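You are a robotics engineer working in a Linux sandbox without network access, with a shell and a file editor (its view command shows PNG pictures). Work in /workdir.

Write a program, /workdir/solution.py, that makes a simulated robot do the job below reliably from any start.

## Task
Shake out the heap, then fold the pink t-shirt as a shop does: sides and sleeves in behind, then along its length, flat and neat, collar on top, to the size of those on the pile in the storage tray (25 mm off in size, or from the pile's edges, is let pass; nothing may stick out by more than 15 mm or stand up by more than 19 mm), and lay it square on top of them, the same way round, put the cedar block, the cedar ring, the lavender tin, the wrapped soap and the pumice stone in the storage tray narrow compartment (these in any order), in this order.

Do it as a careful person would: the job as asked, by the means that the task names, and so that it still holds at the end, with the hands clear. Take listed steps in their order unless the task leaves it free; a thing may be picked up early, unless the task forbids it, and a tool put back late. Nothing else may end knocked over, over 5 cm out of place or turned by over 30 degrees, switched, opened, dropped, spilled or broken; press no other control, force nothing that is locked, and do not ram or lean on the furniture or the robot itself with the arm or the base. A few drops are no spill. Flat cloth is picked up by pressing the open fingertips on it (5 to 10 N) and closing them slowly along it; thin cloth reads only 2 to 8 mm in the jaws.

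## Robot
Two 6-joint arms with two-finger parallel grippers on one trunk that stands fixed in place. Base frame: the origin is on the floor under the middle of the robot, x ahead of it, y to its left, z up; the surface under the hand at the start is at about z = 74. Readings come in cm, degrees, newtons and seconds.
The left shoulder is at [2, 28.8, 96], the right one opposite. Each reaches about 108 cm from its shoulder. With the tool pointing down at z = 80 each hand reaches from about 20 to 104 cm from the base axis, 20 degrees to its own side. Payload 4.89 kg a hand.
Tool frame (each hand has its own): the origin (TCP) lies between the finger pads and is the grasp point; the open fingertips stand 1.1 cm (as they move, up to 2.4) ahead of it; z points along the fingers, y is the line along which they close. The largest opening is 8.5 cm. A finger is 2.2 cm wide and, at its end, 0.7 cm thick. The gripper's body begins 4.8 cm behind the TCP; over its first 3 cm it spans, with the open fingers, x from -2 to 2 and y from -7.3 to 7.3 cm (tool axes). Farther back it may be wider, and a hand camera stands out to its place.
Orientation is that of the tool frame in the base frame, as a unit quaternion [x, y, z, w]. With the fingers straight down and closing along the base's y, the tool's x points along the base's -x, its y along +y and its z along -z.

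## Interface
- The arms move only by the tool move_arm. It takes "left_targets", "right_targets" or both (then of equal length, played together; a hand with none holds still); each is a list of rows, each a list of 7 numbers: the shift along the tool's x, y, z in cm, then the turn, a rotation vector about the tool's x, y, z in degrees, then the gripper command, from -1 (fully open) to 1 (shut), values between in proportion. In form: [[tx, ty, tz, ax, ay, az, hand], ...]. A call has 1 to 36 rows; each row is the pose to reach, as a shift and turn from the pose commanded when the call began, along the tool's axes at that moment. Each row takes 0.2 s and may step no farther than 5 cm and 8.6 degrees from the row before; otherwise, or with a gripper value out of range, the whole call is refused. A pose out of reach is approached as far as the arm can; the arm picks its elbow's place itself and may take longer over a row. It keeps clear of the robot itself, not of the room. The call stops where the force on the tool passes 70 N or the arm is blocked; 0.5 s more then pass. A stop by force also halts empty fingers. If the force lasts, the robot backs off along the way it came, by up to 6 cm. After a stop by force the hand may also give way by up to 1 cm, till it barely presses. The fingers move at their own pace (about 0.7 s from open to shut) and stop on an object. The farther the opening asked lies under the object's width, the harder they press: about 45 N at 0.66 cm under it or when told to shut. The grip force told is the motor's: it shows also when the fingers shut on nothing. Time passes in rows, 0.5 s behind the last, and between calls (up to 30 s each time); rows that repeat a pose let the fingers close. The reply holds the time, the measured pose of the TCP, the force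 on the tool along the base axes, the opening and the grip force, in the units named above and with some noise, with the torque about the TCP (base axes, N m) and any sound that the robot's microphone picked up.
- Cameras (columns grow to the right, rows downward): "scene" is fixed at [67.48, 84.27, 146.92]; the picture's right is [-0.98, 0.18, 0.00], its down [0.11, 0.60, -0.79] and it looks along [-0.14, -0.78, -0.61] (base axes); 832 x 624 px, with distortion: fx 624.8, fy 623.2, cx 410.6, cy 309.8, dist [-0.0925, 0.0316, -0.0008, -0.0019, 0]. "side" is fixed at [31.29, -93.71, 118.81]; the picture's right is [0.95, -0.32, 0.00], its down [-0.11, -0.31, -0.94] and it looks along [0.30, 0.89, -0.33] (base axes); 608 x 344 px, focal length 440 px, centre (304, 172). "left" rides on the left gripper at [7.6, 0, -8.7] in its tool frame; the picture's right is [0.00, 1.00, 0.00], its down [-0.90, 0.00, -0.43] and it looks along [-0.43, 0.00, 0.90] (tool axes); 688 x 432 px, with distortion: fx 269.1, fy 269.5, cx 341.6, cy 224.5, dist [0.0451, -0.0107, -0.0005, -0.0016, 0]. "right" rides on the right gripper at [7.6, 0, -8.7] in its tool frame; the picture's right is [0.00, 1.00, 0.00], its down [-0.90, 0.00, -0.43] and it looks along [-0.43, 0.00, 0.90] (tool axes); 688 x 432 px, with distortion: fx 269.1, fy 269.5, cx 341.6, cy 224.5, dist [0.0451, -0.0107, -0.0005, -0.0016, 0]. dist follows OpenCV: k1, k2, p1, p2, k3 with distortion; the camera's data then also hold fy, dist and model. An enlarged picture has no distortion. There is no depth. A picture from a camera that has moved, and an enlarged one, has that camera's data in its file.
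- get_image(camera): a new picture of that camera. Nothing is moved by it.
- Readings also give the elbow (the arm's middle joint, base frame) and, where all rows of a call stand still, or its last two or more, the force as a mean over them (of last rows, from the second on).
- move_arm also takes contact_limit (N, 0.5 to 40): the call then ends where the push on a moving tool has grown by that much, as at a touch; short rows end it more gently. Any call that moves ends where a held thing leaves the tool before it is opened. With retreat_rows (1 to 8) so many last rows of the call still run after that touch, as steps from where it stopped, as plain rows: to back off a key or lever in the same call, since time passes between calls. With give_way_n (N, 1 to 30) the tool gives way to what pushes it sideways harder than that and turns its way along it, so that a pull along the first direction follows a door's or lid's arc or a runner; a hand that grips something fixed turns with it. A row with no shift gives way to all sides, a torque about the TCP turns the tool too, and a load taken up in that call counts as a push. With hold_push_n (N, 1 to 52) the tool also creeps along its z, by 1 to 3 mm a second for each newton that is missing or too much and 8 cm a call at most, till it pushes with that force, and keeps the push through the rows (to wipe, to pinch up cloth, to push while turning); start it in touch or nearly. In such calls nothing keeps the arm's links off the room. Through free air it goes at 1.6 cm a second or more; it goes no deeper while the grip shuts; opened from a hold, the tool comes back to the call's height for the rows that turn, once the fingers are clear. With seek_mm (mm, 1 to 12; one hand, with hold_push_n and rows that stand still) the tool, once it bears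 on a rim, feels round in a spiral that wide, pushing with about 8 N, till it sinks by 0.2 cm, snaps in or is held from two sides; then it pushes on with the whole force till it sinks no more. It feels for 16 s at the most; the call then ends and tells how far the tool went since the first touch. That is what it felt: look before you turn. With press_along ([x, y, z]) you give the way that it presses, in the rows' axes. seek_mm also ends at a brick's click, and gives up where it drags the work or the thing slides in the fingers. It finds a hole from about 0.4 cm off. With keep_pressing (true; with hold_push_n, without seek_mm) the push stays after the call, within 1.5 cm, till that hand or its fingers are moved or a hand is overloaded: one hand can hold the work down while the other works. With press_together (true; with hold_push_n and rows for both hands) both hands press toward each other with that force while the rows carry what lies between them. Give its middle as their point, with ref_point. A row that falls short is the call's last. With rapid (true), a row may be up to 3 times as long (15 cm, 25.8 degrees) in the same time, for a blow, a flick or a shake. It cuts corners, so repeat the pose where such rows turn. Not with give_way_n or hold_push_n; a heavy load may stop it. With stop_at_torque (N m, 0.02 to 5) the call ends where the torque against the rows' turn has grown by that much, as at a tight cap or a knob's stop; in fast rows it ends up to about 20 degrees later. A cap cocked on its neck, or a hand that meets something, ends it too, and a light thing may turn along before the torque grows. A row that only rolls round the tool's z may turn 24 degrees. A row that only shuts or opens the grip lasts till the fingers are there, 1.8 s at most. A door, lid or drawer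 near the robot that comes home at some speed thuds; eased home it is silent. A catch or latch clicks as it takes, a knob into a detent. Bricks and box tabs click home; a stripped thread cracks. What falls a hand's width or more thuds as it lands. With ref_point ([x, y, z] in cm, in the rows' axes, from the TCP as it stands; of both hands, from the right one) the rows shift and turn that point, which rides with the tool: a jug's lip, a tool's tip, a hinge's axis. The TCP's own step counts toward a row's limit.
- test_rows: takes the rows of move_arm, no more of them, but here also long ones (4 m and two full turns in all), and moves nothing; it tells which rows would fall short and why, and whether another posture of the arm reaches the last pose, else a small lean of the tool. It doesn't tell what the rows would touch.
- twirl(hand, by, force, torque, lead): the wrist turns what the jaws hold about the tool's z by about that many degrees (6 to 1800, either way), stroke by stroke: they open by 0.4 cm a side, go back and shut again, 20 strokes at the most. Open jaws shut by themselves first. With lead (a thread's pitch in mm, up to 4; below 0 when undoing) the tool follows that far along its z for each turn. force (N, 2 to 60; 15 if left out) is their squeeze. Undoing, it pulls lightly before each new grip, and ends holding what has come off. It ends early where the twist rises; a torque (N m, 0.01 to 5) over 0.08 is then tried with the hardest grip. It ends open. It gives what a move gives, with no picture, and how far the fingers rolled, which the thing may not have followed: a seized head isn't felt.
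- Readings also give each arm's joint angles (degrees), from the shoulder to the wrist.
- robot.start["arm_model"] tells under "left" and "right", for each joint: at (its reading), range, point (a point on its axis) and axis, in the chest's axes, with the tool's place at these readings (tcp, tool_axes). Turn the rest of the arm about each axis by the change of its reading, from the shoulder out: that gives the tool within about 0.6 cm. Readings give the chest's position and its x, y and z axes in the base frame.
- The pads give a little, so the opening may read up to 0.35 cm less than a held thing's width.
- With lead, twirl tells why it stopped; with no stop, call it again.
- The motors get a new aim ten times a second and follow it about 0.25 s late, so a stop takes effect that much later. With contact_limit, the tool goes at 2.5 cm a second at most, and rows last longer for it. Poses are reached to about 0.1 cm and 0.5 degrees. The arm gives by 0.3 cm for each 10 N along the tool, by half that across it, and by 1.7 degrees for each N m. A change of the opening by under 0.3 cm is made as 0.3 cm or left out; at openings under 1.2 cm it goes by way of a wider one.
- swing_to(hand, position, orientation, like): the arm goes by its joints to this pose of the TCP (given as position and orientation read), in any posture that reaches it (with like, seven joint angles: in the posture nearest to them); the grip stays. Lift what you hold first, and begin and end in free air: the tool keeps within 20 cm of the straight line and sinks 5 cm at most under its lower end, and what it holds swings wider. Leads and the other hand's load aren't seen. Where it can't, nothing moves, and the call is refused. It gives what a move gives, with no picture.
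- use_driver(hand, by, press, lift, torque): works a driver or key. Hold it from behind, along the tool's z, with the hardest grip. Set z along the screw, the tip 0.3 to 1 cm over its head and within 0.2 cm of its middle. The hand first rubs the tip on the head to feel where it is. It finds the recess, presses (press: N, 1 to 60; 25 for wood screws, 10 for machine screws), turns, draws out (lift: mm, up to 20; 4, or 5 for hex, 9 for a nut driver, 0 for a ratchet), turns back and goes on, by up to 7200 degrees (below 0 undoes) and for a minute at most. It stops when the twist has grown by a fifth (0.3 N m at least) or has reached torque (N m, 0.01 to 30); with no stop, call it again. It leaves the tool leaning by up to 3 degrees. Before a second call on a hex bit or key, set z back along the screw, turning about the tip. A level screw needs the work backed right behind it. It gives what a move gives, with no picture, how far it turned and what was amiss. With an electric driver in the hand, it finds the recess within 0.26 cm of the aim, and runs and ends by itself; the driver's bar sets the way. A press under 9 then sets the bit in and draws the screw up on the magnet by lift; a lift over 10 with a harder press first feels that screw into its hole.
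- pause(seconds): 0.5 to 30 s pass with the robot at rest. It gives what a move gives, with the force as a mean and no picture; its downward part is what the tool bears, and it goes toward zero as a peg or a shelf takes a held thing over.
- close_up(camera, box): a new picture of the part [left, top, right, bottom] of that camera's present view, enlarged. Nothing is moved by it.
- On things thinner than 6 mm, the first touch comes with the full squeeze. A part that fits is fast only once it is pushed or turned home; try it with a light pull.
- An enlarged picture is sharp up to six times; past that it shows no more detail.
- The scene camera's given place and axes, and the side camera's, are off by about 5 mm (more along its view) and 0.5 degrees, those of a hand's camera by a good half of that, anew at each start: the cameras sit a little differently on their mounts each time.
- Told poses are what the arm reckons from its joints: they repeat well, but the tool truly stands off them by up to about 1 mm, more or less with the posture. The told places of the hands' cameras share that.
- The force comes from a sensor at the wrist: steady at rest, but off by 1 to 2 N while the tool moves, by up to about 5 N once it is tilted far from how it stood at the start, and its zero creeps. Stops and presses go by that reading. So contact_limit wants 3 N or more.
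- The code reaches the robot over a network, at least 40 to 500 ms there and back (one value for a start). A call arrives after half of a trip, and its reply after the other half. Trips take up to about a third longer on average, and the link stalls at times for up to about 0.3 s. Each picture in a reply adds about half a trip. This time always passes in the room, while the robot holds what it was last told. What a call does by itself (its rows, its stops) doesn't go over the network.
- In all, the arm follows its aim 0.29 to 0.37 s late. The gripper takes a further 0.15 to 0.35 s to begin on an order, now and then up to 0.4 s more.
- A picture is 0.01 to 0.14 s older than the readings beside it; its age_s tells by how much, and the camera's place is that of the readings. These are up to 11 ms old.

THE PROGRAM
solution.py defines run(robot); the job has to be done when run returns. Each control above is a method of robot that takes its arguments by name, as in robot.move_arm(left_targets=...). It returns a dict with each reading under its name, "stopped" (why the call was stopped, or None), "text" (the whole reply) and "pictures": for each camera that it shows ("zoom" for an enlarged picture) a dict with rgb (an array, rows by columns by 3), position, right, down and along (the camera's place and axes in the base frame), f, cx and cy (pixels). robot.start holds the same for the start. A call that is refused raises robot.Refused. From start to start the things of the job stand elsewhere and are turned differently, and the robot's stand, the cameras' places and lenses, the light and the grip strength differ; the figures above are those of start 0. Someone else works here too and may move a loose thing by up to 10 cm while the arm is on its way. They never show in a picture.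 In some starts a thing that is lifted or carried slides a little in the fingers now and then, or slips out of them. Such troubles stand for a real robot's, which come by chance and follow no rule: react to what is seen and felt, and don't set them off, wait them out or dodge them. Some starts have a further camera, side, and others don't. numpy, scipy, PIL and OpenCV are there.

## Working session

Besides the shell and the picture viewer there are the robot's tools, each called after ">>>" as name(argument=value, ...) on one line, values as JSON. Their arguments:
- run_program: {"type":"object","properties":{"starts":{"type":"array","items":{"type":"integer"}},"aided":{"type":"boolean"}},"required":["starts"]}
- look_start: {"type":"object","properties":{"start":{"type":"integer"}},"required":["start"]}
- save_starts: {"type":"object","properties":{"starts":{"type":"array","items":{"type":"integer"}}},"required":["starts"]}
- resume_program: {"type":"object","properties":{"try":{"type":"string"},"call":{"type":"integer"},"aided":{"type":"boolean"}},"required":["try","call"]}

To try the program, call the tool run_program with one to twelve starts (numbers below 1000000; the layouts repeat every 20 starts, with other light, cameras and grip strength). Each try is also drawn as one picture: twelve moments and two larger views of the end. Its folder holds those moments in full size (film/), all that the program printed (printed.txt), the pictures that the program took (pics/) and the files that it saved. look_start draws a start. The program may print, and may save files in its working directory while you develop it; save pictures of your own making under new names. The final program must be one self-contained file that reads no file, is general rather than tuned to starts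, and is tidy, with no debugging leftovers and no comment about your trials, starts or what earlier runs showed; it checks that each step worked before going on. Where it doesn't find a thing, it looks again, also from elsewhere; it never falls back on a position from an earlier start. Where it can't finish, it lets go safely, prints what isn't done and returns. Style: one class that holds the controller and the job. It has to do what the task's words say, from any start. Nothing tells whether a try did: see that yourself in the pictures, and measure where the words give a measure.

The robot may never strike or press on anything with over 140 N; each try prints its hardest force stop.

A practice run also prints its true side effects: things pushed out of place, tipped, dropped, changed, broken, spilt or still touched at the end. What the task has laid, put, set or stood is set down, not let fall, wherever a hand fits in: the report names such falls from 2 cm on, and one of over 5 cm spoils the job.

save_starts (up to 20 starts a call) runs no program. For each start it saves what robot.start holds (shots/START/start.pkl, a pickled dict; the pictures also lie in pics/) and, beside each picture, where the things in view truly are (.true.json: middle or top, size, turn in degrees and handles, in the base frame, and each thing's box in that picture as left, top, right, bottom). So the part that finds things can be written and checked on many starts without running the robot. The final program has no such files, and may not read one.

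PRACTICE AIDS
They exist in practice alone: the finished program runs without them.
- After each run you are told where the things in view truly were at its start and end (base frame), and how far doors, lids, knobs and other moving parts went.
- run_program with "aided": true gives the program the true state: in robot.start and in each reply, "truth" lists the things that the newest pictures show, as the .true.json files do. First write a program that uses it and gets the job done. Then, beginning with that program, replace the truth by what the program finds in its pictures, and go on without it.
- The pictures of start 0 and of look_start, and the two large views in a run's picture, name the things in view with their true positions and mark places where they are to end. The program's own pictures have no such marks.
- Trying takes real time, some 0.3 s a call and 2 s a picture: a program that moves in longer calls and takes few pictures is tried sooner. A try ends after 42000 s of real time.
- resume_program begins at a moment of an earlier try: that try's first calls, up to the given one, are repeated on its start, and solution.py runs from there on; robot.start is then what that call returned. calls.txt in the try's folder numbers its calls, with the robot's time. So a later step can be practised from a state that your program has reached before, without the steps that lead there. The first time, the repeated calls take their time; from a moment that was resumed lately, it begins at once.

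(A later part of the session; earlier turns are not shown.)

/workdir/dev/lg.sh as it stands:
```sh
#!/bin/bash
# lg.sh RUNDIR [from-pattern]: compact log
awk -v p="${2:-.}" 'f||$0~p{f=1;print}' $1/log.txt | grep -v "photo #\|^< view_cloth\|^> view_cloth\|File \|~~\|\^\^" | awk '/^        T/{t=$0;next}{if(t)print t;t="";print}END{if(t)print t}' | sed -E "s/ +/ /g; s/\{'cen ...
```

```bash
cd /workdir && for d in runs/016_start75 runs/016_start79 runs/017_start96 runs/017_start80 runs/017_start82; do echo == $d; dev/lg.sh $d "> fold_hem" | awk '/> measure_folded/{exit}{print}' | grep -v "> end_of\|fit_part\|> release\|> fold_hem" | sed -E 's/F\[[^]]*\]//g; s/top_z.*//' | cut -c1-170; done
```

```text
== runs/016_start75
< end_of ([49.8 -6.2 91.9] 10.9) 
< end_of ([47.5 61.6 91.9] 10.3) 
> pinch ({left:[60.6 -4.1 74.2 1.9 -12.1 4.1] right:[38.9 -4.8 74.2 1.9 -0.1 4.1]} 5.0 0.280 {left:[60.5 -2.1 74.2 1.9 -12.3 10.3] right:[38.8 -2.8 74.2 1.9 -0.3 10.3]}) 
 8021s c274.5 #130 n13 | l [60.6 -4.1 74.3 1.8 -12.1 4.3]  w4.96 g0 | r [38.8 -4.7 74.3 1.9 -0.2 4.0]  w4.96 g0 
 T ([56.6 -4.8 75.4] [43.0 -6.2 75.7] [56.0 46.9 75.5] [44.4 45.6 75.9] [48.2 61.0 74.2]) 
 8123s c278.0 #131 n13 {hold_push_n:9} | l [60.4 -2.3 74.3 1.7 -12.0 9.8] e0.5  w1.49 g1 | r [38.9 -2.8 74.1 1.7 -0.4 10.7] e0.7  w1.36 g0 
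 T ([56.3 -4.7 75.8] [42.0 -4.7 76.5] [56.0 46.9 75.5] [44.4 45.6 75.9] [48.2 61.0 74.2]) 
 8207s c280.0 #132 n1 | l [60.4 -2.1 74.3 1.7 -12.0 10.2]  w0.47 g14 | r [38.9 -2.7 74.2 2.0 -0.2 10.7]  w0.4 g21 
 T ([55.8 -4.5 76.0] [42.1 -4.6 76.5] [56.0 46.9 75.5] [44.4 45.6 75.9] [48.2 61.0 74.2]) 
 8462s c287.1 #133 n31 | l [60.4 11.1 92.3 2.1 -12.2 -0.1]  w0.4 g12 | r [37.9 10.3 92.4 1.9 -0.2 -0.2]  w0.4 g20 
 T ([55.0 11.1 94.9] [41.6 9.4 94.9] [55.9 23.8 75.4] [44.2 22.4 75.9] [47.8 37.9 74.2]) 
 8633s c291.0 #136 n12 | l [58.6 30.3 76.1 2.0 -11.3 -19.7]  w0.43 g12 | r [36.2 29.5 76.0 1.9 0.7 -19.9]  w0.4 g21 
 T ([53.2 31.8 78.0] [39.7 29.3 78.8] [55.9 24.6 75.0] [43.4 23.7 76.0] [47.7 38.1 74.2]) 
 8745s c294.1 #138 n7 | l [59.6 32.0 92.0 2.1 -11.2 -0.1]  w3.04 g0 | r [36.2 31.2 92.1 1.6 0.9 -0.1]  w3.01 g0 
 T ([53.2 33.3 75.0] [40.1 33.8 75.9] [55.9 24.5 75.0] [43.5 23.6 76.0] [47.7 38.1 74.2]) 
 8751s c296.6 #139 n8 | l [58.1 47.1 116.7 -90.1 -0.1 0.1]  w8.53 g0 | r [58.1 8.2 116.7 90.0 -0.3 -0.2]  w8.49 g0 
> measure_fold ([49.0 27.6 90.0] <(16330, 2)>) 
< measure_fold ([47.9 21.1 95.6] [38.1 28.0]) 
 widths [29. 28.5 27.7 27.7 27.7 28.2 29.1 28.4]
> find_tray () 
 8763s c299.6 #143 n6 | r [51.3 -28.0 117.5 90.0 0.2 -8.9]  w8.49 g0 
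> measure_fold ([51.3 -35.8 2.4] <(23624, 2)>) 
< measure_fold ([51.3 -35.8 2.5] [35.8 27.3]) 
< find_tray <(23624, 2)> 
> lay_on_pile ([47.9 21.1 95.6] [38.1 28.0] <(348, 384)> <(348, 384, 2)>) 
< end_of ([45.4 38.6 95.6] 11.6) 
 8773s c302.9 #145 n10 | l [57.5 34.7 92.1 5.4 -11.9 -0.2]  w8.53 g0 | r [34.2 32.2 91.7 6.0 0.0 -0.2] e0.5  w8.49 g0 
> pinch ({left:[57.4 35.8 74.4 5.6 -11.5 -4.3] right:[34.3 33.5 74.4 5.6 0.4 -4.3]} 8.5 0.496 {left:[57.7 32.1 74.4 5.6 -10.9 -10.7] right:[34.7 29.8 74.4 5.6 1.0 -10.7]}
 8813s c305.3 #146 n7 | l [57.3 35.8 73.5 5.6 -11.6 -4.1]  w8.53 g1 | r [34.3 33.5 73.6 5.3 0.3 -4.5]  w8.53 g0 
 T ([53.2 33.3 75.0] [40.0 33.8 75.8] [55.9 24.5 75.0] [43.5 23.6 76.0] [47.7 38.1 74.2]) 
 8966s c308.8 #147 n13 {hold_push_n:9} | l [57.7 32.0 74.6 5.7 -10.4 -10.9]  w1.77 g3 | r [34.7 29.8 74.3 5.6 1.2 -10.4] e0.7  w1.71 g1 
 T ([53.5 31.5 76.9] [40.1 31.3 77.9] [55.7 24.4 75.2] [43.6 23.4 76.1] [48.3 34.0 75.6]) 
 9097s c311.3 #148 n1 | l [57.8 31.9 74.7 5.4 -10.6 -11.2]  w1.08 g19 | r [34.7 29.8 74.4 5.5 1.5 -10.6]  w0.68 g16 
 T ([53.5 31.4 76.9] [40.0 30.3 78.1] [55.7 24.4 75.2] [43.6 23.5 76.1] [48.3 33.6 75.7]) 
 9496s c319.3 #149 n36 | l [32.2 -25.0 110.1 92.4 -12.7 -4.1] e0.8  w0.78 g19 | r [33.6 -48.5 110.5 92.6 -4.0 2.7] e0.5  w0.43 g21 
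 T ([33.4 -29.3 111.3] [36.4 -43.4 112.1] [31.2 -29.5 98.2] [34.6 -40.0 101.2] [30.9 -34.5 111.6]) 
 9681s c323.7 #151 n16 | l [60.4 -23.3 80.5 92.8 -18.4 -5.3]  w0.78 g20 | r [61.6 -47.1 80.6 92.4 -24.7 -0.8]  w0.43 g20 
 T ([61.6 -27.5 81.6] [64.2 -41.6 81.0] [48.8 -28.8 80.1] [51.9 -38.2 78.9] [59.8 -32.9 82.7]) 
 9840s c327.0 #153 n6 | l [62.1 -22.8 91.9 92.6 -10.0 -6.5]  w4.0 g0 | r [63.7 -47.1 92.0 92.6 -24.7 -0.3]  w4.03 g0 
 T ([62.8 -27.6 79.2] [64.6 -41.2 78.8] [48.7 -28.9 80.2] [51.9 -38.2 78.9] [65.9 -32.0 78.6]) 
< lay_on_pile ([70.7 -35.0 182.5] 11.9) 
 variant 1
> view_pile () 
 9849s c329.8 #154 n5 | l [47.9 12.5 99.0 92.8 -0.0 0.2]  w3.97 g0 | r [63.8 -47.2 98.1 92.6 -24.8 -0.2]  w4.03 g0 
 9855s c332.6 #155 n5 | r [54.8 -25.7 119.7 90.0 0.0 -9.4]  w8.53 g0 
 9862s c334.3 #157 n3 | r [47.8 -32.6 119.7 90.0 0.1 -9.3]  w8.53 g0 
< view_pile (<(15229, 2)> <(15229,)>) 
> judge_pile (<(15229, 2)> <(15229,)>) 
< judge_pile (0.384 2.2 2.0) 
 9879s c338.7 #163 n6 | l [54.2 -23.8 98.4 92.3 0.5 0.2]  w8.53 g0 | r [55.2 -47.6 98.4 92.4 -0.1 -0.2]  w8.53 g0 
> draw_taut ([70.7 -35.0 182.5] 2.1 1.1) 
 9995s c342.6 #164 n15 | l [56.4 -26.0 85.4 92.8 0.7 -0.2]  w0.0 g17 | r [57.3 -45.0 85.4 92.6 0.2 0.0]  w0.0 g15 
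 T ([62.8 -27.6 79.2] [64.6 -41.2 78.7] [48.7 -28.8 80.2] [52.0 -38.2 78.9] [65.9 -32.0 78.6]) 
> view_pile () 
 10001s c344.8 #165 n6 | l [48.1 12.5 99.1 92.7 -0.2 -0.0]  w0.0 g17 | r [57.2 -45.0 91.4 92.6 0.2 0.1]  w0.0 g15 
 10007s c346.8 #166 n6 | r [54.9 -25.7 119.8 90.0 0.2 -9.4]  w8.53 g0 
 10013s c348.5 #168 n3 | r [47.8 -32.6 119.7 90.0 0.0 -9.2]  w8.53 g0 
< view_pile (<(14909, 2)> <(14909,)>) 
> judge_pile (<(14909, 2)> <(14909,)>) 
< judge_pile (0.759 2.0 2.5) 
 10034s c353.6 #174 n6 | l [54.2 -23.7 98.4 92.7 0.3 0.0]  w8.53 g0 | r [55.1 -47.7 98.4 92.3 -0.4 -0.6]  w8.53 g0 
> smooth_shoulders ([70.7 -35.0 182.5] 11.9) 
 10216s c358.9 #175 n22 | l [71.3 -23.1 90.5 92.4 30.6 0.9]  w0.0 g12 | r [72.1 -46.7 90.5 92.5 30.1 1.6]  w0.0 g17 
 T ([62.8 -27.5 79.0] [64.6 -41.1 78.8] [49.9 -28.5 79.8] [52.4 -38.1 78.9] [66.8 -32.5 78.6]) 
> view_pile () 
 10226s c361.8 #176 n6 | l [47.8 12.5 99.1 92.4 0.1 0.1]  w0.0 g13 | r [72.2 -46.7 96.5 92.5 30.1 1.6]  w0.0 g17 
 10233s c364.0 #177 n6 | r [54.8 -25.7 119.6 89.9 -0.0 -9.6]  w8.53 g0 
 10242s c366.7 #179 n3 | r [47.7 -32.6 119.8 89.9 -0.2 -9.6]  w8.53 g0 
< view_pile (<(14627, 2)> <(14627,)>) 
> judge_pile (<(14627, 2)> <(14627,)>) 
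< judge_pile (0.634 3.2 3.0) 
 10262s c371.1 #185 n6 | l [54.2 -23.7 98.3 92.4 0.5 0.3]  w8.53 g0 | r [55.3 -47.5 98.4 92.4 0.1 0.1]  w8.53 g0 
> smooth_shoulders ([70.7 -35.0 182.5] 9.9 (2.3 1.8 1.3)) 
 10392s c376.4 #186 n22 | l [71.3 -25.0 90.4 92.4 30.4 1.1]  w0.0 g16 | r [72.1 -44.7 90.4 92.5 30.0 1.5]  w0.0 g16 
 T ([62.8 -27.6 78.9] [64.6 -41.0 78.8] [50.8 -28.3 79.8] [52.8 -38.0 78.9] [67.9 -32.9 78.6]) 
> view_pile () 
 10401s c379.4 #187 n6 | l [47.8 12.4 98.9 92.4 0.2 0.0]  w0.0 g17 | r [72.1 -44.8 96.3 92.5 30.0 1.5]  w0.0 g16 
 10407s c381.4 #188 n6 | r [54.6 -25.7 119.7 90.2 0.1 -9.8]  w8.53 g0 
 10417s c384.1 #190 n3 | r [47.8 -32.5 119.7 89.7 -0.0 -9.2]  w8.53 g0 
< view_pile (<(14486, 2)> <(14486,)>) 
> judge_pile (<(14486, 2)> <(14486,)>) 
< judge_pile (-0.366 3.4 3.8) 
 10437s c390.0 #196 n14 | l [47.7 72.5 116.2 -89.6 0.0 -0.2]  w8.49 g0 
> find_tray () 
 10441s c392.2 #197 n2 | r [51.2 -28.2 117.7 90.2 -0.1 -9.7]  w8.53 g0 
> measure_fold ([51.3 -35.8 2.5] <(26300, 2)>) 
< measure_fold ([52.5 -35.5 0.9] [38.2 30.2]) 
< find_tray <(26300, 2)> 
> locate_things () 
 10448s c394.4 #199 n5 | r [50.9 -8.8 99.7 90.2 -0.1 -9.4]  w8.53 g0 
 spot cedar block 23 (0.408 [29.7 -26.2 76.5] 74.0) true ([80.4, -14.7, 75.9], -58.0)
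 10464s c398.9 #201 n6 | r [83.7 -21.0 99.8 90.2 0.3 -9.5]  w8.53 g0 
 spot cedar block 23 (0.825 [80.4 -15.4 121.5] 74.8) true ([80.4, -14.7, 75.9], -58.0)
 spot wrapped soap 23 (0.938 [84.9 -24.1 121.5] 74.8) true ([85.1, -23.5, 75.9], -58.0)
 spot pumice stone 23 (0.832 [89.6 -32.7 120.0] 74.8) true ([89.8, -32.4, 76.2], -58.0)
 spot cedar ring 23 (0.727 [93.1 -25.3 1.7] 74.8) true ([93.4, -24.7, 75.7], -66.0)
 spot lavender tin 23 (0.885 [88.6 -16.6 1.7] 74.8) true ([88.7, -15.9, 76.0], -66.0)
< locate_things {cedar block:[80.4 -15.4 121.5] wrapped soap:[84.9 -24.1 121.5] pumice stone:[89.6 -32.7 120.0] cedar ring:[93.1 -25.3 1.7] lavender tin:[88.6 -16.6 1.7]}
> carry_thing (cedar block {wrapped soap:[84.9 -24.1 121.5] pumice stone:[89.6 -32.7 120.0] cedar ring:[93.1 -25.3 1.7] lavender tin:[88.6 -16.6 1.7]} [80.4 -15.4 121.5] 
 10477s c402.7 #203 n4 | r [80.4 -9.7 85.7 89.8 0.1 -9.6]  w8.53 g0 
 spot cedar block 12 (0.923 [80.4 -15.2 121.5] 74.8) true ([80.4, -14.7, 75.9], -58.0)
> free_slot (cedar block {wrapped soap:[84.9 -24.1 121.5] pumice stone:[89.6 -32.7 120.0] cedar ring:[93.1 -25.3 1.7] lavender tin:[88.6 -16.6 1.7]}) 
< free_slot ([35.9 -14.9] 1.9) 
 10487s c406.6 #205 n5 | r [80.4 -15.1 79.7 31.4 -0.1 0.1]  w7.72 g0 
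 spot cedar block 8 (0.770 [79.7 -15.1 123.0] 74.8) true ([80.4, -14.7, 75.9], -58.0)
 10498s c409.8 #207 n10 {contact_limit:8} | r [80.4 -15.1 74.8 31.4 -0.1 0.1]  w7.72 g0 
 10511s c412.5 #208 n3 | r [80.4 -15.1 74.8 31.4 -0.1 0.1]  w6.01 g20 
 10535s c418.5 #209 n26 | r [35.9 -14.9 78.5 91.6 -0.0 0.2]  w6.01 g20 
 10552s c422.4 #210 n15 {contact_limit:5} stopped in row 15 (right hand): the force on the tool changed by as mu | r [36.0 -14.9 74.5 91.6 0.2 -0.1]  w6.01 g20 
 10561s c424.9 #211 n6 | r [36.0 -14.9 81.6 91.6 -0.1 -0.2]  w6.73 g0 
> locate_things () 
 10566s c426.7 #212 n5 | r [50.9 -8.7 99.7 90.2 0.1 -9.7]  w8.53 g0 
 spot cedar block 23 (0.821 [36.6 -15.3 3.0] 74.5) true ([36.0, -14.7, 75.6], 2.0)
 spot cedar ring 23 (0.441 [37.5 -15.3 1.7] 74.5) true ([93.4, -24.7, 75.7], -66.0)
 10580s c430.9 #214 n6 | r [83.7 -21.0 99.6 89.8 -0.3 -9.3]  w8.53 g0 
 spot cedar block 23 (0.530 [92.8 -25.1 13.5] 74.8) true ([36.0, -14.7, 75.6], 2.0)
 spot wrapped soap 23 (0.941 [84.9 -24.1 123.0] 74.8) true ([85.1, -23.5, 75.9], -58.0)
 spot pumice stone 23 (0.845 [89.6 -32.6 121.5] 74.8) true ([89.8, -32.4, 76.2], -58.0)
 spot cedar ring 23 (0.731 [93.1 -25.3 1.7] 74.8) true ([93.4, -24.7, 75.7], -66.0)
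 spot lavender tin 23 (0.911 [88.6 -16.6 1.7] 74.8) true ([88.7, -15.9, 76.0], -66.0)
< locate_things {cedar block:[36.6 -15.3 3.0] wrapped soap:[84.9 -24.1 123.0] pumice stone:[89.6 -32.6 121.5] cedar ring:[93.1 -25.3 1.7] lavender tin:[88.6 -16.6 1.7]} 
> carry_thing (wrapped soap {cedar block:[36.6 -15.3 3.0] pumice stone:[89.6 -32.6 121.5] cedar ring:[93.1 -25.3 1.7] lavender tin:[88.6 -16.6 1.7]} [84.9 -24.1 123.0] 0)
 10593s c434.5 #216 n3 | r [85.0 -18.3 85.7 89.8 -0.3 -9.3]  w8.53 g0 
 spot wrapped soap 12 (0.903 [84.9 -23.9 123.0] 74.8) true ([85.1, -23.5, 75.9], -58.0)
> free_slot (wrapped soap {cedar block:[36.6 -15.3 3.0] pumice stone:[89.6 -32.6 121.5] cedar ring:[93.1 -25.3 1.7] lavender tin:[88.6 -16.6 1.7]}) 
< free_slot ([44.6 -14.6] 1.9) 
 10601s c436.8 #218 n5 | r [85.0 -23.9 79.7 33.1 0.3 -0.2]  w8.03 g0 
 spot wrapped soap 8 (0.809 [84.5 -24.0 123.0] 74.8) true ([85.1, -23.5, 75.9], -58.0)
 10611s c440.0 #220 n10 {contact_limit:8} | r [84.9 -24.0 74.7 33.2 -0.1 0.1]  w8.03 g0 
 10624s c442.8 #221 n3 | r [84.9 -24.0 74.8 33.2 -0.1 0.1]  w6.2 g20 
 10642s c447.4 #222 n23 stopped in row 20 (right hand): the held thing left the tool; the comm | r [54.5 -14.3 78.3 91.6 0.6 -0.1] e9.9  w5.77 g0 
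 10646s c449.3 #223 n5 | r [44.6 -14.6 78.5 91.6 -0.1 0.1]  w5.77 g0 
putting the wrapped soap away: it has slipped out of the fingers
 10653s c451.9 #224 n7 | r [44.6 -14.6 86.5 91.6 -0.1 0.1]  w6.97 g0 
> locate_things () 
 10657s c453.4 #225 n3 | r [50.9 -8.8 99.7 90.1 -0.2 -9.5]  w8.53 g0 
 spot cedar block 23 (0.827 [36.6 -15.3 3.0] 74.5) true ([36.0, -14.7, 75.6], 2.0)
 spot wrapped soap 23 (0.886 [65.3 -14.1 1.5] 74.5) true ([65.7, -13.6, 75.6], 1.0)
 spot cedar ring 23 (0.435 [37.5 -15.3 1.7] 74.5) true ([93.5, -24.7, 75.7], -66.0)
 10671s c457.9 #227 n6 | r [83.8 -20.9 99.8 90.1 0.0 -9.6]  w8.53 g0 
 spot cedar block 23 (0.525 [93.1 -25.3 13.5] 74.8) true ([36.0, -14.7, 75.6], 2.0)
 spot wrapped soap 23 (0.845 [66.0 -14.3 1.5] 74.5) true ([65.7, -13.6, 75.6], 1.0)
 spot pumice stone 23 (0.834 [89.6 -32.7 121.5] 74.8) true ([89.8, -32.4, 76.2], -58.0)
 spot cedar ring 23 (0.746 [93.2 -25.3 1.7] 74.8) true ([93.5, -24.7, 75.7], -66.0)
 spot lavender tin 23 (0.915 [88.6 -16.6 1.7] 74.8) true ([88.7, -15.9, 76.0], -66.0)
< locate_things {cedar block:[36.6 -15.3 3.0] wrapped soap:[65.3 -14.1 1.5] pumice stone:[89.6 -32.7 121.5] cedar ring:[93.2 -25.3 1.7] lavender tin:[88.6 -16.6 1.7]} 
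> carry_thing (pumice stone {cedar block:[36.6 -15.3 3.0] wrapped soap:[65.3 -14.1 1.5] cedar ring:[93.2 -25.3 1.7] lavender tin:[88.6 -16.6 1.7]} [89.6 -32.7 121.5] 0) 
 10683s c461.7 #229 n4 | r [89.6 -27.0 85.7 90.0 0.2 -9.6]  w8.53 g0 
 spot pumice stone 12 (0.839 [89.7 -32.8 120.0] 74.8) true ([89.8, -32.4, 76.2], -58.0)
> free_slot (pumice stone {cedar block:[36.6 -15.3 3.0] wrapped soap:[65.3 -14.1 1.5] cedar ring:[93.2 -25.3 1.7] lavender tin:[88.6 -16.6 1.7]}) 
< free_slot ([44.5 -14.6] 1.9) 
 10693s c464.6 #231 n5 | r [89.7 -32.8 79.8 29.8 -0.1 0.2]  w7.72 g0 
 spot pumice stone 8 (0.702 [89.3 -32.5 121.5] 74.8) true ([89.8, -32.4, 76.2], -58.0)
 10702s c468.1 #233 n11 {contact_limit:8} | r [89.8 -32.8 74.7 29.8 -0.1 0.2]  w7.72 g0 
 10710s c470.6 #234 n3 | r [89.8 -32.8 74.8 30.2 0.2 -0.3]  w6.01 g20 
 10733s c476.2 #235 n24 | r [44.5 -14.5 78.6 91.5 -0.3 0.2]  w6.01 g20 
 10749s c480.2 #236 n15 {contact_limit:5} stopped in row 15 (right hand): the force on the tool changed by as mu | r [44.6 -14.7 74.5 91.5 0.2 0.0]  w6.01 g20 
 10757s c482.6 #237 n6 | r [44.4 -14.6 81.5 91.9 0.2 0.0]  w6.73 g0 
 T ([62.8 -27.6 78.9] [64.6 -41.0 78.8] [50.8 -28.3 79.8] [52.8 -38.0 78.9] [67.9 -32.9 78.6]) 
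> locate_things () 
 10762s c484.3 #238 n4 | r [50.9 -8.8 99.7 89.9 -0.1 -9.5]  w8.53 g0 
 spot cedar block 23 (0.822 [36.6 -15.4 3.0] 74.5) true ([36.0, -14.7, 75.6], 2.0)
 spot wrapped soap 23 (0.889 [65.3 -14.1 1.5] 74.5) true ([65.7, -13.6, 75.6], 1.0)
 spot pumice stone 23 (0.850 [44.7 -15.0 -1.5] 74.5) true ([44.7, -14.5, 75.9], 2.0)
 spot cedar ring 23 (0.438 [35.0 -15.5 1.7] 74.5) true ([93.5, -24.7, 75.7], -66.0)
 10775s c488.5 #240 n6 | r [83.9 -20.8 99.6 90.0 -0.2 -9.5]  w8.53 g0 
 spot cedar block 23 (0.527 [93.0 -25.1 19.5] 74.8) true ([36.0, -14.7, 75.6], 2.0)
 spot wrapped soap 23 (0.850 [65.8 -14.3 1.5] 74.5) true ([65.7, -13.6, 75.6], 1.0)
 spot cedar ring 23 (0.755 [93.1 -25.3 1.7] 74.8) true ([93.5, -24.7, 75.7], -66.0)
 spot lavender tin 23 (0.904 [88.6 -16.6 1.7] 74.8) true ([88.7, -15.9, 76.0], -66.0)
< locate_things {cedar block:[36.6 -15.4 3.0] wrapped soap:[65.3 -14.1 1.5] pumice stone:[44.7 -15.0 -1.5] cedar ring:[93.1 -25.3 1.7] lavender tin:[88.6 -16.6 1.7]} 
> carry_thing (cedar ring {cedar block:[36.6 -15.4 3.0] wrapped soap:[65.3 -14.1 1.5] pumice stone:[44.7 -15.0 -1.5] lavender tin:[88.6 -16.6 1.7]} [93.1 -25.3 1.7] 0) 
 10786s c492.5 #242 n4 | r [92.3 -19.7 85.9 90.1 3.2 -9.2]  w8.53 g0 
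 spot cedar ring 12 (0.905 [93.4 -25.1 1.7] 74.8) true ([93.5, -24.7, 75.7], -66.0)
> free_slot (cedar ring {cedar block:[36.6 -15.4 3.0] wrapped soap:[65.3 -14.1 1.5] pumice stone:[44.7 -15.0 -1.5] lavender tin:[88.6 -16.6 1.7]}) 
< free_slot ([51.9 -14.4] 1.9) 
 10792s c494.2 #244 n3 | r [93.4 -25.1 80.1 90.2 0.2 -0.1]  w6.11 g0 
 spot cedar ring 8 (0.758 [93.4 -25.3 1.7] 74.8) true ([93.5, -24.7, 75.7], -66.0)
 10804s c497.6 #246 n11 {contact_limit:8} | r [93.4 -25.2 75.0 90.2 -0.2 0.1]  w6.11 g0 
 10812s c500.0 #247 n3 | r [93.4 -25.2 75.1 90.2 -0.2 0.1]  w4.37 g20 
 10826s c504.5 #248 n18 | r [52.0 -14.3 78.8 91.5 -0.1 0.2]  w4.37 g20 
 10843s c508.5 #249 n15 {contact_limit:5} stopped in row 15 (right hand): the force on the tool changed by as mu | r [51.9 -14.4 74.8 91.5 0.3 0.0]  w4.37 g20 
< truncated lines 184-1524 >
....3 -9.5]  w8.53 g0 
 10951s c394.3 #140 n3 | r [49.6 -48.6 119.7 89.8 0.4 -9.3]  w8.53 g0 
< view_pile (<(10186, 2)> <(10186,)>) 
 neaten: the shirt has not come to lie on the pile
 good False
 10978s c401.1 #146 n13 | l [47.9 57.0 115.9 -89.8 0.1 -0.2]  w8.53 g0 
 10982s c402.5 #147 n2 | r [53.1 -44.2 117.7 89.9 0.2 -9.9]  w8.53 g0 
> locate_things ({}) 
 10991s c405.0 #149 n5 | r [53.1 -24.4 99.8 90.2 -0.1 -9.4]  w8.53 g0 
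 spot wrapped soap 23 (0.530 [73.3 -17.7 0.0] 74.0) true ([82.6, -42.2, 75.9], -71.0)
 11007s c409.1 #151 n6 | r [85.9 -37.4 99.6 90.2 -0.2 -9.3]  w8.53 g0 
 spot cedar block 23 (0.687 [80.4 -33.1 111.0] 74.8) true ([80.0, -32.5, 75.9], -71.0)
 spot wrapped soap 23 (0.953 [83.0 -42.4 109.5] 74.8) true ([82.6, -42.2, 75.9], -71.0)
 spot pumice stone 23 (0.815 [85.6 -51.9 108.0] 74.8) true ([85.2, -51.8, 76.2], -71.0)
 spot cedar ring 23 (0.860 [90.8 -45.4 0.2] 74.8) true ([90.5, -45.2, 75.7], -79.0)
 spot lavender tin 23 (0.900 [88.2 -35.8 0.2] 74.8) true ([87.9, -35.6, 76.0], -79.0)
< locate_things {cedar block:[80.4 -33.1 111.0] wrapped soap:[83.0 -42.4 109.5] pumice stone:[85.6 -51.9 108.0] cedar ring:[90.8 -45.4 0.2] lavender tin:[88.2 -35.8 0.2]}
> carry_thing (cedar block {wrapped soap:[83.0 -42.4 109.5] pumice stone:[85.6 -51.9 108.0] cedar ring:[90.8 -45.4 0.2] lavender tin:[88.2 -35.8 0.2]} [80.4 -33.1 111.0] 
 11024s c413.3 #153 n4 | r [80.5 -27.4 85.8 90.1 0.3 -9.5]  w8.53 g0 
 spot cedar block 12 (0.801 [80.2 -32.7 109.5] 74.8) true ([80.0, -32.5, 75.9], -71.0)
> free_slot (cedar block {wrapped soap:[83.0 -42.4 109.5] pumice stone:[85.6 -51.9 108.0] cedar ring:[90.8 -45.4 0.2] lavender tin:[88.2 -35.8 0.2]} 1) 
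< free_slot ([38.3 -30.2] 1.9) 
 11035s c416.1 #155 n6 | r [80.2 -32.8 79.7 19.1 -0.0 0.1]  w7.85 g0 
 spot cedar block 8 (0.624 [79.3 -33.0 109.5] 74.0) true ([80.0, -32.5, 75.9], -71.0)
 11049s c419.6 #157 n10 {contact_limit:8} | r [80.2 -32.7 74.7 19.7 -0.1 0.1]  w7.85 g0 
 11060s c422.2 #158 n3 | r [80.2 -32.7 74.8 19.7 -0.1 0.1]  w5.98 g21 
 11114s c428.6 #159 n27 | r [38.3 -30.2 78.5 90.0 0.0 0.0]  w5.98 g22 
 T ([35.9 -15.5 74.3] [27.5 -31.8 72.4] [55.5 -57.8 78.5] [48.6 -38.7 80.1] [71.1 -49.4 78.6]) 
 11213s c432.0 #160 n15 {contact_limit:5} stopped in row 13 (right hand): the force on the tool changed by as mu | r [38.4 -30.2 75.1 90.3 0.1 -0.2] e0.8  w5.98 g21 
 T ([36.5 -16.8 74.2] [27.5 -32.0 72.0] [55.5 -57.8 78.5] [48.6 -38.5 80.0] [71.1 -49.4 78.6]) 
 11270s c434.8 #161 n6 | r [38.3 -30.3 81.5 90.3 0.2 -0.2]  w6.73 g0 
 T ([36.4 -16.8 74.2] [27.5 -32.0 72.0] [55.5 -57.8 78.5] [48.6 -38.5 80.0] [71.1 -49.4 78.6]) 
< carry_thing [38.3 -30.2 0.2] 
> locate_things ({cedar block:[38.3 -30.2 0.2]}) 
 11274s c436.7 #162 n5 | r [53.4 -24.6 99.7 90.1 -0.4 -9.3]  w8.53 g0 
 spot cedar block 23 (0.632 [38.9 -30.3 0.0] 74.5) true ([38.3, -30.0, 76.5], 0.0)
 spot wrapped soap 23 (0.525 [62.5 -9.1 0.0] 74.0) true ([82.6, -42.2, 75.9], -71.0)
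 spot cedar ring 23 (0.417 [37.1 -30.4 0.2] 74.5) true ([90.5, -45.2, 75.7], -79.0)
 11289s c441.4 #164 n6 | r [85.8 -37.5 99.8 90.1 0.1 -9.5]  w8.53 g0 
 spot cedar block 23 (0.460 [91.2 -45.4 165.0] 74.8) true ([38.3, -30.0, 76.5], 0.0)
 spot wrapped soap 23 (0.953 [83.0 -42.4 109.5] 74.8) true ([82.6, -42.2, 75.9], -71.0)
 spot pumice stone 23 (0.818 [85.6 -51.8 109.5] 74.8) true ([85.2, -51.8, 76.2], -71.0)
 spot cedar ring 23 (0.863 [90.8 -45.4 0.2] 74.8) true ([90.5, -45.2, 75.7], -79.0)
 spot lavender tin 23 (0.919 [88.3 -35.8 0.2] 74.8) true ([87.9, -35.6, 76.0], -79.0)
< locate_things {cedar block:[38.3 -30.2 0.2] wrapped soap:[83.0 -42.4 109.5] pumice stone:[85.6 -51.8 109.5] cedar ring:[90.8 -45.4 0.2] lavender tin:[88.3 -35.8 0.2]} 
> carry_thing (wrapped soap {cedar block:[38.3 -30.2 0.2] pumice stone:[85.6 -51.8 109.5] cedar ring:[90.8 -45.4 0.2] lavender tin:[88.3 -35.8 0.2]} [83.0 -42.4 109.5] 0)
 11305s c445.5 #166 n3 | r [83.1 -36.8 85.7 90.0 0.1 -9.5]  w8.53 g0 
 spot wrapped soap 12 (0.797 [82.9 -42.3 109.5] 74.0) true ([82.6, -42.2, 75.9], -71.0)
> free_slot (wrapped soap {cedar block:[38.3 -30.2 0.2] pumice stone:[85.6 -51.8 109.5] cedar ring:[90.8 -45.4 0.2] lavender tin:[88.3 -35.8 0.2]} 1) 
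< free_slot ([46.3 -30.2] 1.9) 
 11314s c448.3 #168 n6 | r [82.9 -42.3 78.9 19.3 0.1 -0.1]  w8.13 g0 
 spot wrapped soap 8 (0.801 [82.3 -42.5 109.5] 74.8) true ([82.6, -42.2, 75.9], -71.0)
 11325s c451.9 #170 n10 {contact_limit:8} | r [82.8 -42.3 73.9 19.5 0.1 -0.1]  w8.13 g0 
 11341s c454.7 #171 n3 | r [82.8 -42.3 74.2 19.5 0.1 0.0]  w6.19 g26 
 11361s c459.1 #172 n25 stopped in row 17 (right hand): the held thing left the tool; the comm | r [70.6 -30.2 78.3 89.9 0.2 0.1] e24.3  w5.51 g0 
 11367s c461.8 #173 n9 | r [46.3 -30.1 78.5 89.9 0.2 0.1]  w5.85 g0 
putting the wrapped soap away: it has slipped out of the fingers
 11373s c464.6 #174 n7 | r [46.3 -30.2 86.5 89.9 0.2 0.1]  w6.94 g0 
> locate_things ({cedar block:[38.3 -30.2 0.2]}) 
 11377s c466.2 #175 n3 | r [53.4 -24.5 99.7 90.2 -0.4 -9.5]  w8.53 g0 
 spot cedar block 23 (0.723 [38.8 -30.3 0.0] 74.5) true ([38.3, -30.0, 76.5], 0.0)
 spot wrapped soap 23 (0.522 [62.5 -9.1 0.0] 74.0) true ([77.7, -30.3, 75.9], -3.0)
 spot cedar ring 23 (0.456 [37.1 -30.4 0.2] 74.5) true ([90.7, -45.7, 75.7], -79.0)
 11392s c470.9 #177 n6 | r [85.9 -37.4 99.8 90.0 0.0 -9.6]  w8.53 g0 
 spot cedar block 23 (0.469 [91.4 -45.9 160.5] 74.8) true ([38.3, -30.0, 76.5], 0.0)
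 spot wrapped soap 23 (0.904 [78.1 -30.6 -1.5] 74.0) true ([77.7, -30.3, 75.9], -3.0)
 spot pumice stone 23 (0.807 [85.9 -52.3 109.5] 74.8) true ([85.5, -52.3, 76.2], -71.0)
 spot cedar ring 23 (0.855 [91.0 -45.8 0.2] 74.8) true ([90.7, -45.7, 75.7], -79.0)
 spot lavender tin 23 (0.915 [88.5 -36.3 0.2] 74.8) true ([88.1, -36.0, 76.0], -79.0)
< locate_things {cedar block:[38.8 -30.3 0.0] wrapped soap:[78.1 -30.6 -1.5] pumice stone:[85.9 -52.3 109.5] cedar ring:[91.0 -45.8 0.2] lavender tin:[88.5 -36.3 0.2]} 
> carry_thing (pumice stone {cedar block:[38.8 -30.3 0.0] wrapped soap:[78.1 -30.6 -1.5] cedar ring:[91.0 -45.8 0.2] lavender tin:[88.5 -36.3 0.2]} [85.9 -52.3 109.5] 0) 
 11407s c475.3 #179 n4 | r [85.9 -46.6 85.7 90.0 0.1 -9.5]  w8.53 g0 
 spot pumice stone 12 (0.848 [85.8 -52.4 108.0] 74.0) true ([85.5, -52.3, 76.2], -71.0)
> free_slot (pumice stone {cedar block:[38.8 -30.3 0.0] wrapped soap:[78.1 -30.6 -1.5] cedar ring:[91.0 -45.8 0.2] lavender tin:[88.5 -36.3 0.2]} 1) 
< free_slot ([46.8 -30.2] 2.0) 
 11418s c478.1 #181 n6 | r [85.9 -52.4 79.0 18.1 0.1 0.0]  w7.85 g0 
 spot pumice stone 8 (0.705 [85.4 -52.5 109.5] 74.0) true ([85.5, -52.3, 76.2], -71.0)
 11429s c481.8 #183 n11 {contact_limit:8} | r [85.8 -52.4 73.9 18.2 0.0 -0.1]  w7.85 g0 
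 11441s c484.5 #184 n3 | r [85.8 -52.4 74.2 18.2 0.1 0.0]  w5.98 g21 
 11460s c490.5 #185 n25 | r [46.8 -30.1 78.4 90.0 -0.2 0.3]  w5.98 g21 
 11533s c494.2 #186 n14 {contact_limit:5} | r [46.8 -30.2 74.4 90.0 0.0 -0.3]  w5.98 g21 
 11578s c497.7 #187 n6 | r [46.8 -30.1 81.5 90.4 0.0 -0.2]  w6.73 g0 
< carry_thing [46.8 -30.2 0.2] 
> locate_things ({cedar block:[38.3 -30.2 0.2] pumice stone:[46.8 -30.2 0.2]}) 
 11583s c499.4 #188 n4 | r [53.3 -24.6 99.7 90.0 0.2 -9.5]  w8.53 g0 
 spot cedar block 23 (0.468 [38.9 -30.3 0.0] 74.5) true ([38.3, -30.0, 76.5], 0.0)
 spot wrapped soap 23 (0.547 [34.0 -18.0 0.0] 74.0) true ([77.9, -30.8, 75.9], -2.0)
 spot pumice stone 23 (0.769 [47.3 -30.6 -3.0] 74.5) true ([46.8, -30.4, 76.0], -1.0)
 11595s c503.5 #190 n6 | r [85.8 -37.5 99.5 89.9 -0.2 -9.4]  w8.53 g0 
 spot cedar block 23 (0.465 [91.3 -46.3 159.0] 74.0) true ([38.3, -30.0, 76.5], 0.0)
 spot wrapped soap 23 (0.808 [78.3 -31.2 -1.5] 74.0) true ([77.9, -30.8, 75.9], -2.0)
 spot cedar ring 23 (0.860 [91.3 -46.4 0.2] 74.8) true ([90.9, -46.2, 75.7], -79.0)
 spot lavender tin 23 (0.916 [88.8 -36.9 0.2] 74.8) true ([88.3, -36.6, 76.0], -78.0)
< locate_things {cedar block:[38.3 -30.2 0.2] pumice stone:[47.3 -30.6 -3.0] wrapped soap:[78.3 -31.2 -1.5] cedar ring:[91.3 -46.4 0.2] lavender tin:[88.8 -36.9 0.2]} 
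> carry_thing (cedar ring {cedar block:[38.3 -30.2 0.2] pumice stone:[47.3 -30.6 -3.0] wrapped soap:[78.3 -31.2 -1.5] lavender tin:[88.8 -36.9 0.2]} [91.3 -46.4 0.2] 0) 
 11606s c507.5 #192 n3 | r [91.3 -40.7 85.7 89.9 -0.2 -9.4]  w8.53 g0 
 spot cedar ring 12 (0.925 [91.3 -46.4 0.2] 74.8) true ([90.9, -46.2, 75.7], -79.0)
> free_slot (cedar ring {cedar block:[38.3 -30.2 0.2] pumice stone:[47.3 -30.6 -3.0] wrapped soap:[78.3 -31.2 -1.5] lavender tin:[88.8 -36.9 0.2]} 1) 
< free_slot ([54.6 -30.2] 2.0) 
 11612s c509.6 #194 n3 | r [91.3 -46.4 80.1 89.9 0.0 0.0]  w6.12 g0 
 spot cedar ring 8 (0.697 [91.2 -46.6 0.2] 74.0) true ([90.9, -46.2, 75.7], -79.0)
 11620s c513.2 #196 n11 {contact_limit:8} | r [91.4 -46.4 75.1 89.9 -0.0 -0.2]  w6.12 g0 
 11627s c516.0 #197 n3 | r [91.4 -46.4 75.1 89.9 -0.0 -0.2]  w4.35 g26 
 11639s c520.6 #198 n18 | r [54.4 -30.4 78.8 90.4 0.1 -0.1]  w4.35 g26 
 11652s c524.7 #199 n15 {contact_limit:5} stopped in row 15 (right hand): the force on the tool changed by as mu | r [54.6 -30.1 74.8 90.5 0.1 -0.1]  w4.35 g26 
 11658s c527.3 #200 n6 | r [54.6 -30.3 81.9 89.9 -0.2 0.2]  w5.03 g0 
< carry_thing [54.6 -30.2 0.2] 
> locate_things ({cedar block:[38.3 -30.2 0.2] pumice stone:[46.8 -30.2 0.2] cedar ring:[54.6 -30.2 0.2]}) 
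 11662s c529.1 #201 n4 | r [53.2 -24.6 99.7 89.9 -0.0 -9.4]  w8.47 g0 
 spot cedar block 23 (0.381 [54.5 -30.4 13.5] 74.5) true ([38.3, -30.0, 76.5], 0.0)
 spot wrapped soap 23 (0.681 [33.9 -17.9 0.0] 74.0) true ([77.9, -30.8, 75.9], -2.0)
 spot pumice stone 23 (0.764 [47.3 -30.7 -4.5] 74.5) true ([46.8, -30.4, 76.0], -1.0)
 spot cedar ring 23 (0.564 [54.9 -30.3 0.2] 74.5) true ([54.6, -30.0, 75.4], -79.0)
 11673s c533.6 #203 n6 | r [85.9 -37.3 99.7 89.8 -0.2 -9.4]  w8.47 g0 
 spot wrapped soap 23 (0.909 [78.3 -31.2 -1.5] 74.0) true ([77.9, -30.8, 75.9], -2.0)
 spot lavender tin 23 (0.917 [88.8 -36.8 0.2] 74.8) true ([88.3, -36.6, 76.0], -78.0)
< locate_things {cedar block:[38.3 -30.2 0.2] pumice stone:[47.3 -30.7 -4.5] cedar ring:[54.6 -30.2 0.2] wrapped soap:[78.3 -31.2 -1.5] lavender tin:[88.8 -36.8 0.2]} 
> carry_thing (lavender tin {cedar block:[38.3 -30.2 0.2] pumice stone:[47.3 -30.7 -4.5] cedar ring:[54.6 -30.2 0.2] wrapped soap:[78.3 -31.2 -1.5]} [88.8 -36.8 0.2] 0) 
 11683s c537.7 #205 n3 | r [88.8 -31.2 85.7 90.4 0.2 -9.6]  w8.47 g0 
 spot lavender tin 12 (0.875 [88.8 -36.8 0.2] 74.0) true ([88.3, -36.6, 76.0], -78.0)
> free_slot (lavender tin {cedar block:[38.3 -30.2 0.2] pumice stone:[47.3 -30.7 -4.5] cedar ring:[54.6 -30.2 0.2] wrapped soap:[78.3 -31.2 -1.5]} 1) 
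< free_slot ([61.0 -30.2] 1.9) 
 11688s c539.7 #207 n3 | r [88.7 -36.8 79.2 89.9 0.1 -0.1]  w6.6 g0 
 spot lavender tin 8 (0.552 [88.6 -37.0 0.2] 74.0) true ([88.3, -36.6, 76.0], -78.0)
 11696s c543.4 #209 n11 {contact_limit:8} | r [88.8 -36.8 74.2 89.9 0.1 -0.1]  w6.6 g0 
 11702s c545.8 #210 n3 | r [88.8 -36.8 74.4 89.9 0.0 0.0]  w4.69 g21 
 11713s c549.5 #211 n14 | r [61.0 -30.1 78.6 89.9 0.1 -0.1]  w4.69 g21 
 11723s c553.3 #212 n14 {contact_limit:5} | r [61.0 -30.1 74.6 90.4 0.0 -0.2]  w4.69 g21 
 11729s c555.9 #213 n6 | r [61.0 -30.2 81.8 90.4 0.0 -0.2]  w5.58 g0 
< carry_thing [61.0 -30.2 0.2] 
> locate_things ({cedar block:[38.3 -30.2 0.2] pumice stone:[46.8 -30.2 0.2] cedar ring:[54.6 -30.2 0.2] lavender tin:[61.0 -30.2 0.2]}) 
 11732s c557.7 #214 n4 | r [53.4 -24.7 99.8 90.0 0.2 -9.0]  w8.53 g0 
 spot wrapped soap 23 (0.663 [32.8 -18.9 90.0] 74.0) true ([78.4, -30.7, 75.9], -2.0)
 spot pumice stone 23 (0.637 [47.3 -30.7 175.5] 74.5) true ([46.8, -30.4, 76.0], -1.0)
 11743s c562.1 #216 n6 | r [85.8 -37.6 99.5 89.9 -0.5 -9.6]  w8.47 g0 
 spot wrapped soap 23 (0.756 [78.8 -31.0 -3.0] 74.0) true ([78.4, -30.7, 75.9], -2.0)
< locate_things {cedar block:[38.3 -30.2 0.2] pumice stone:[46.8 -30.2 0.2] cedar ring:[54.6 -30.2 0.2] lavender tin:[61.0 -30.2 0.2] wrapped soap:[78.8 -31.0 -3.0]} 
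> carry_thing (wrapped soap {cedar block:[38.3 -30.2 0.2] pumice stone:[46.8 -30.2 0.2] cedar ring:[54.6 -30.2 0.2] lavender tin:[61.0 -30.2 0.2]} [78.8 -31.0 -3.0] 1) 
 11753s c566.0 #218 n4 | r [78.9 -25.3 85.8 89.8 0.1 -9.6]  w8.47 g0 
 spot wrapped soap 12 (0.804 [78.7 -30.9 -1.5] 74.0) true ([78.4, -30.7, 75.9], -2.0)
> free_slot (wrapped soap {cedar block:[38.3 -30.2 0.2] pumice stone:[46.8 -30.2 0.2] cedar ring:[54.6 -30.2 0.2] lavender tin:[61.0 -30.2 0.2]} 1) 
< free_slot ([68.3 -30.1] 1.8) 
 11759s c569.1 #220 n8 | r [78.7 -30.9 79.3 -1.3 0.0 0.2]  w5.85 g0 
 spot wrapped soap 8 (0.900 [78.1 -31.0 -1.5] 74.0) true ([78.4, -30.7, 75.9], -2.0)
 11767s c572.7 #222 n10 {contact_limit:8} | r [78.7 -30.9 74.3 -1.7 0.0 0.2]  w5.85 g0 
 11772s c574.7 #223 n3 | r [78.8 -31.0 74.5 -1.7 0.1 -0.3]  w4.01 g25 
 11780s c577.5 #224 n9 | r [68.2 -30.2 78.6 0.2 -0.0 0.2]  w4.01 g25 
 11790s c581.3 #225 n14 {contact_limit:5} | r [68.3 -30.1 74.8 0.2 -0.0 0.2]  w4.01 g25 
 11811s c583.6 #226 n6 | r [68.3 -30.1 81.9 0.2 -0.2 -0.3]  w4.73 g0 
 T ([36.4 -16.8 74.2] [27.5 -32.0 72.0] [55.5 -57.9 78.5] [48.6 -38.5 80.0] [71.1 -49.5 78.6]) 
< carry_thing [68.3 -30.1 0.2] 
> locate_things ({cedar block:[38.3 -30.2 0.2] pumice stone:[46.8 -30.2 0.2] cedar ring:[54.6 -30.2 0.2] lavender tin:[61.0 -30.2 0.2] wrapped soap:[68.3 -30.1 0.2]}) 
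 11816s c586.0 #227 n7 | r [53.3 -24.5 99.7 90.0 0.2 -9.2]  w8.53 g0 
 spot cedar block 23 (0.504 [38.9 -30.3 0.0] 74.5) true ([38.3, -30.1, 76.5], 0.0)
 spot wrapped soap 23 (0.521 [44.2 -9.1 0.0] 74.0) true ([68.0, -30.2, 75.6], 0.0)
 spot pumice stone 23 (0.741 [47.3 -30.7 -4.5] 74.5) true ([46.8, -30.5, 76.0], -1.0)
 spot cedar ring 23 (0.677 [54.9 -30.3 0.2] 74.5) true ([54.6, -30.0, 75.4], -79.0)
 spot lavender tin 23 (0.560 [61.4 -30.3 0.2] 74.5) true ([61.1, -30.0, 75.7], -78.0)
 11827s c590.6 #229 n6 | r [85.9 -37.6 99.6 89.9 -0.3 -9.8]  w8.53 g0 
 spot wrapped soap 23 (0.622 [76.6 -22.0 0.0] 74.0) true ([68.0, -30.2, 75.6], 0.0)
< locate_things {cedar block:[38.3 -30.2 0.2] pumice stone:[47.3 -30.7 -4.5] cedar ring:[54.6 -30.2 0.2] lavender tin:[61.0 -30.2 0.2] wrapped soap:[68.3 -30.1 0.2]} 
 11839s c595.2 #231 n7 | r [48.0 -33.0 116.0 90.0 0.3 0.0]  w8.53 g0 
> move_tub ([84.0 32.1 92.8]) 
> find_tub () 
 11845s c598.1 #232 n9 | l [73.7 -1.1 113.5 0.0 4.2 -3.9]  w8.53 g0 
> read_tub (pic) 
< read_tub True [96.9 -2.4 -0.0]
 11854s c601.3 #234 n8 | l [85.5 -2.3 83.9 89.8 -0.0 -8.9]  w5.03 g0 
 11861s c604.8 #235 n2 {contact_limit:12} | l [85.5 -2.3 78.1 90.2 -0.2 -4.6]  w5.03 g0 
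 11866s c606.9 #236 n1 | l [85.5 -2.3 78.1 90.2 -0.1 -4.8]  w0.27 g39 
 11880s c611.7 #237 n19 | l [77.9 32.9 80.7 84.4 0.1 0.4]  w0.27 g39 
 11896s c616.4 #238 n19 | l [83.6 43.4 78.2 2.5 -1.0 -0.3]  w0.27 g40 
 11907s c619.8 #239 n6 | l [83.4 43.4 92.0 2.6 0.0 -0.2]  w5.0 g0 
> find_tub () 
 11910s c621.8 #240 n5 | l [76.5 32.0 112.1 -0.3 -4.9 -0.1]  w8.53 g0 
> read_tub (pic) 
< read_tub True [84.4 32.1 92.6]
 11918s c624.8 #242 n7 | l [47.9 56.8 116.2 -89.7 0.2 0.1]  w8.53 g0 | r [48.0 -33.0 116.0 90.0 -0.3 0.3]  w8.53 g0 
the job is done
```

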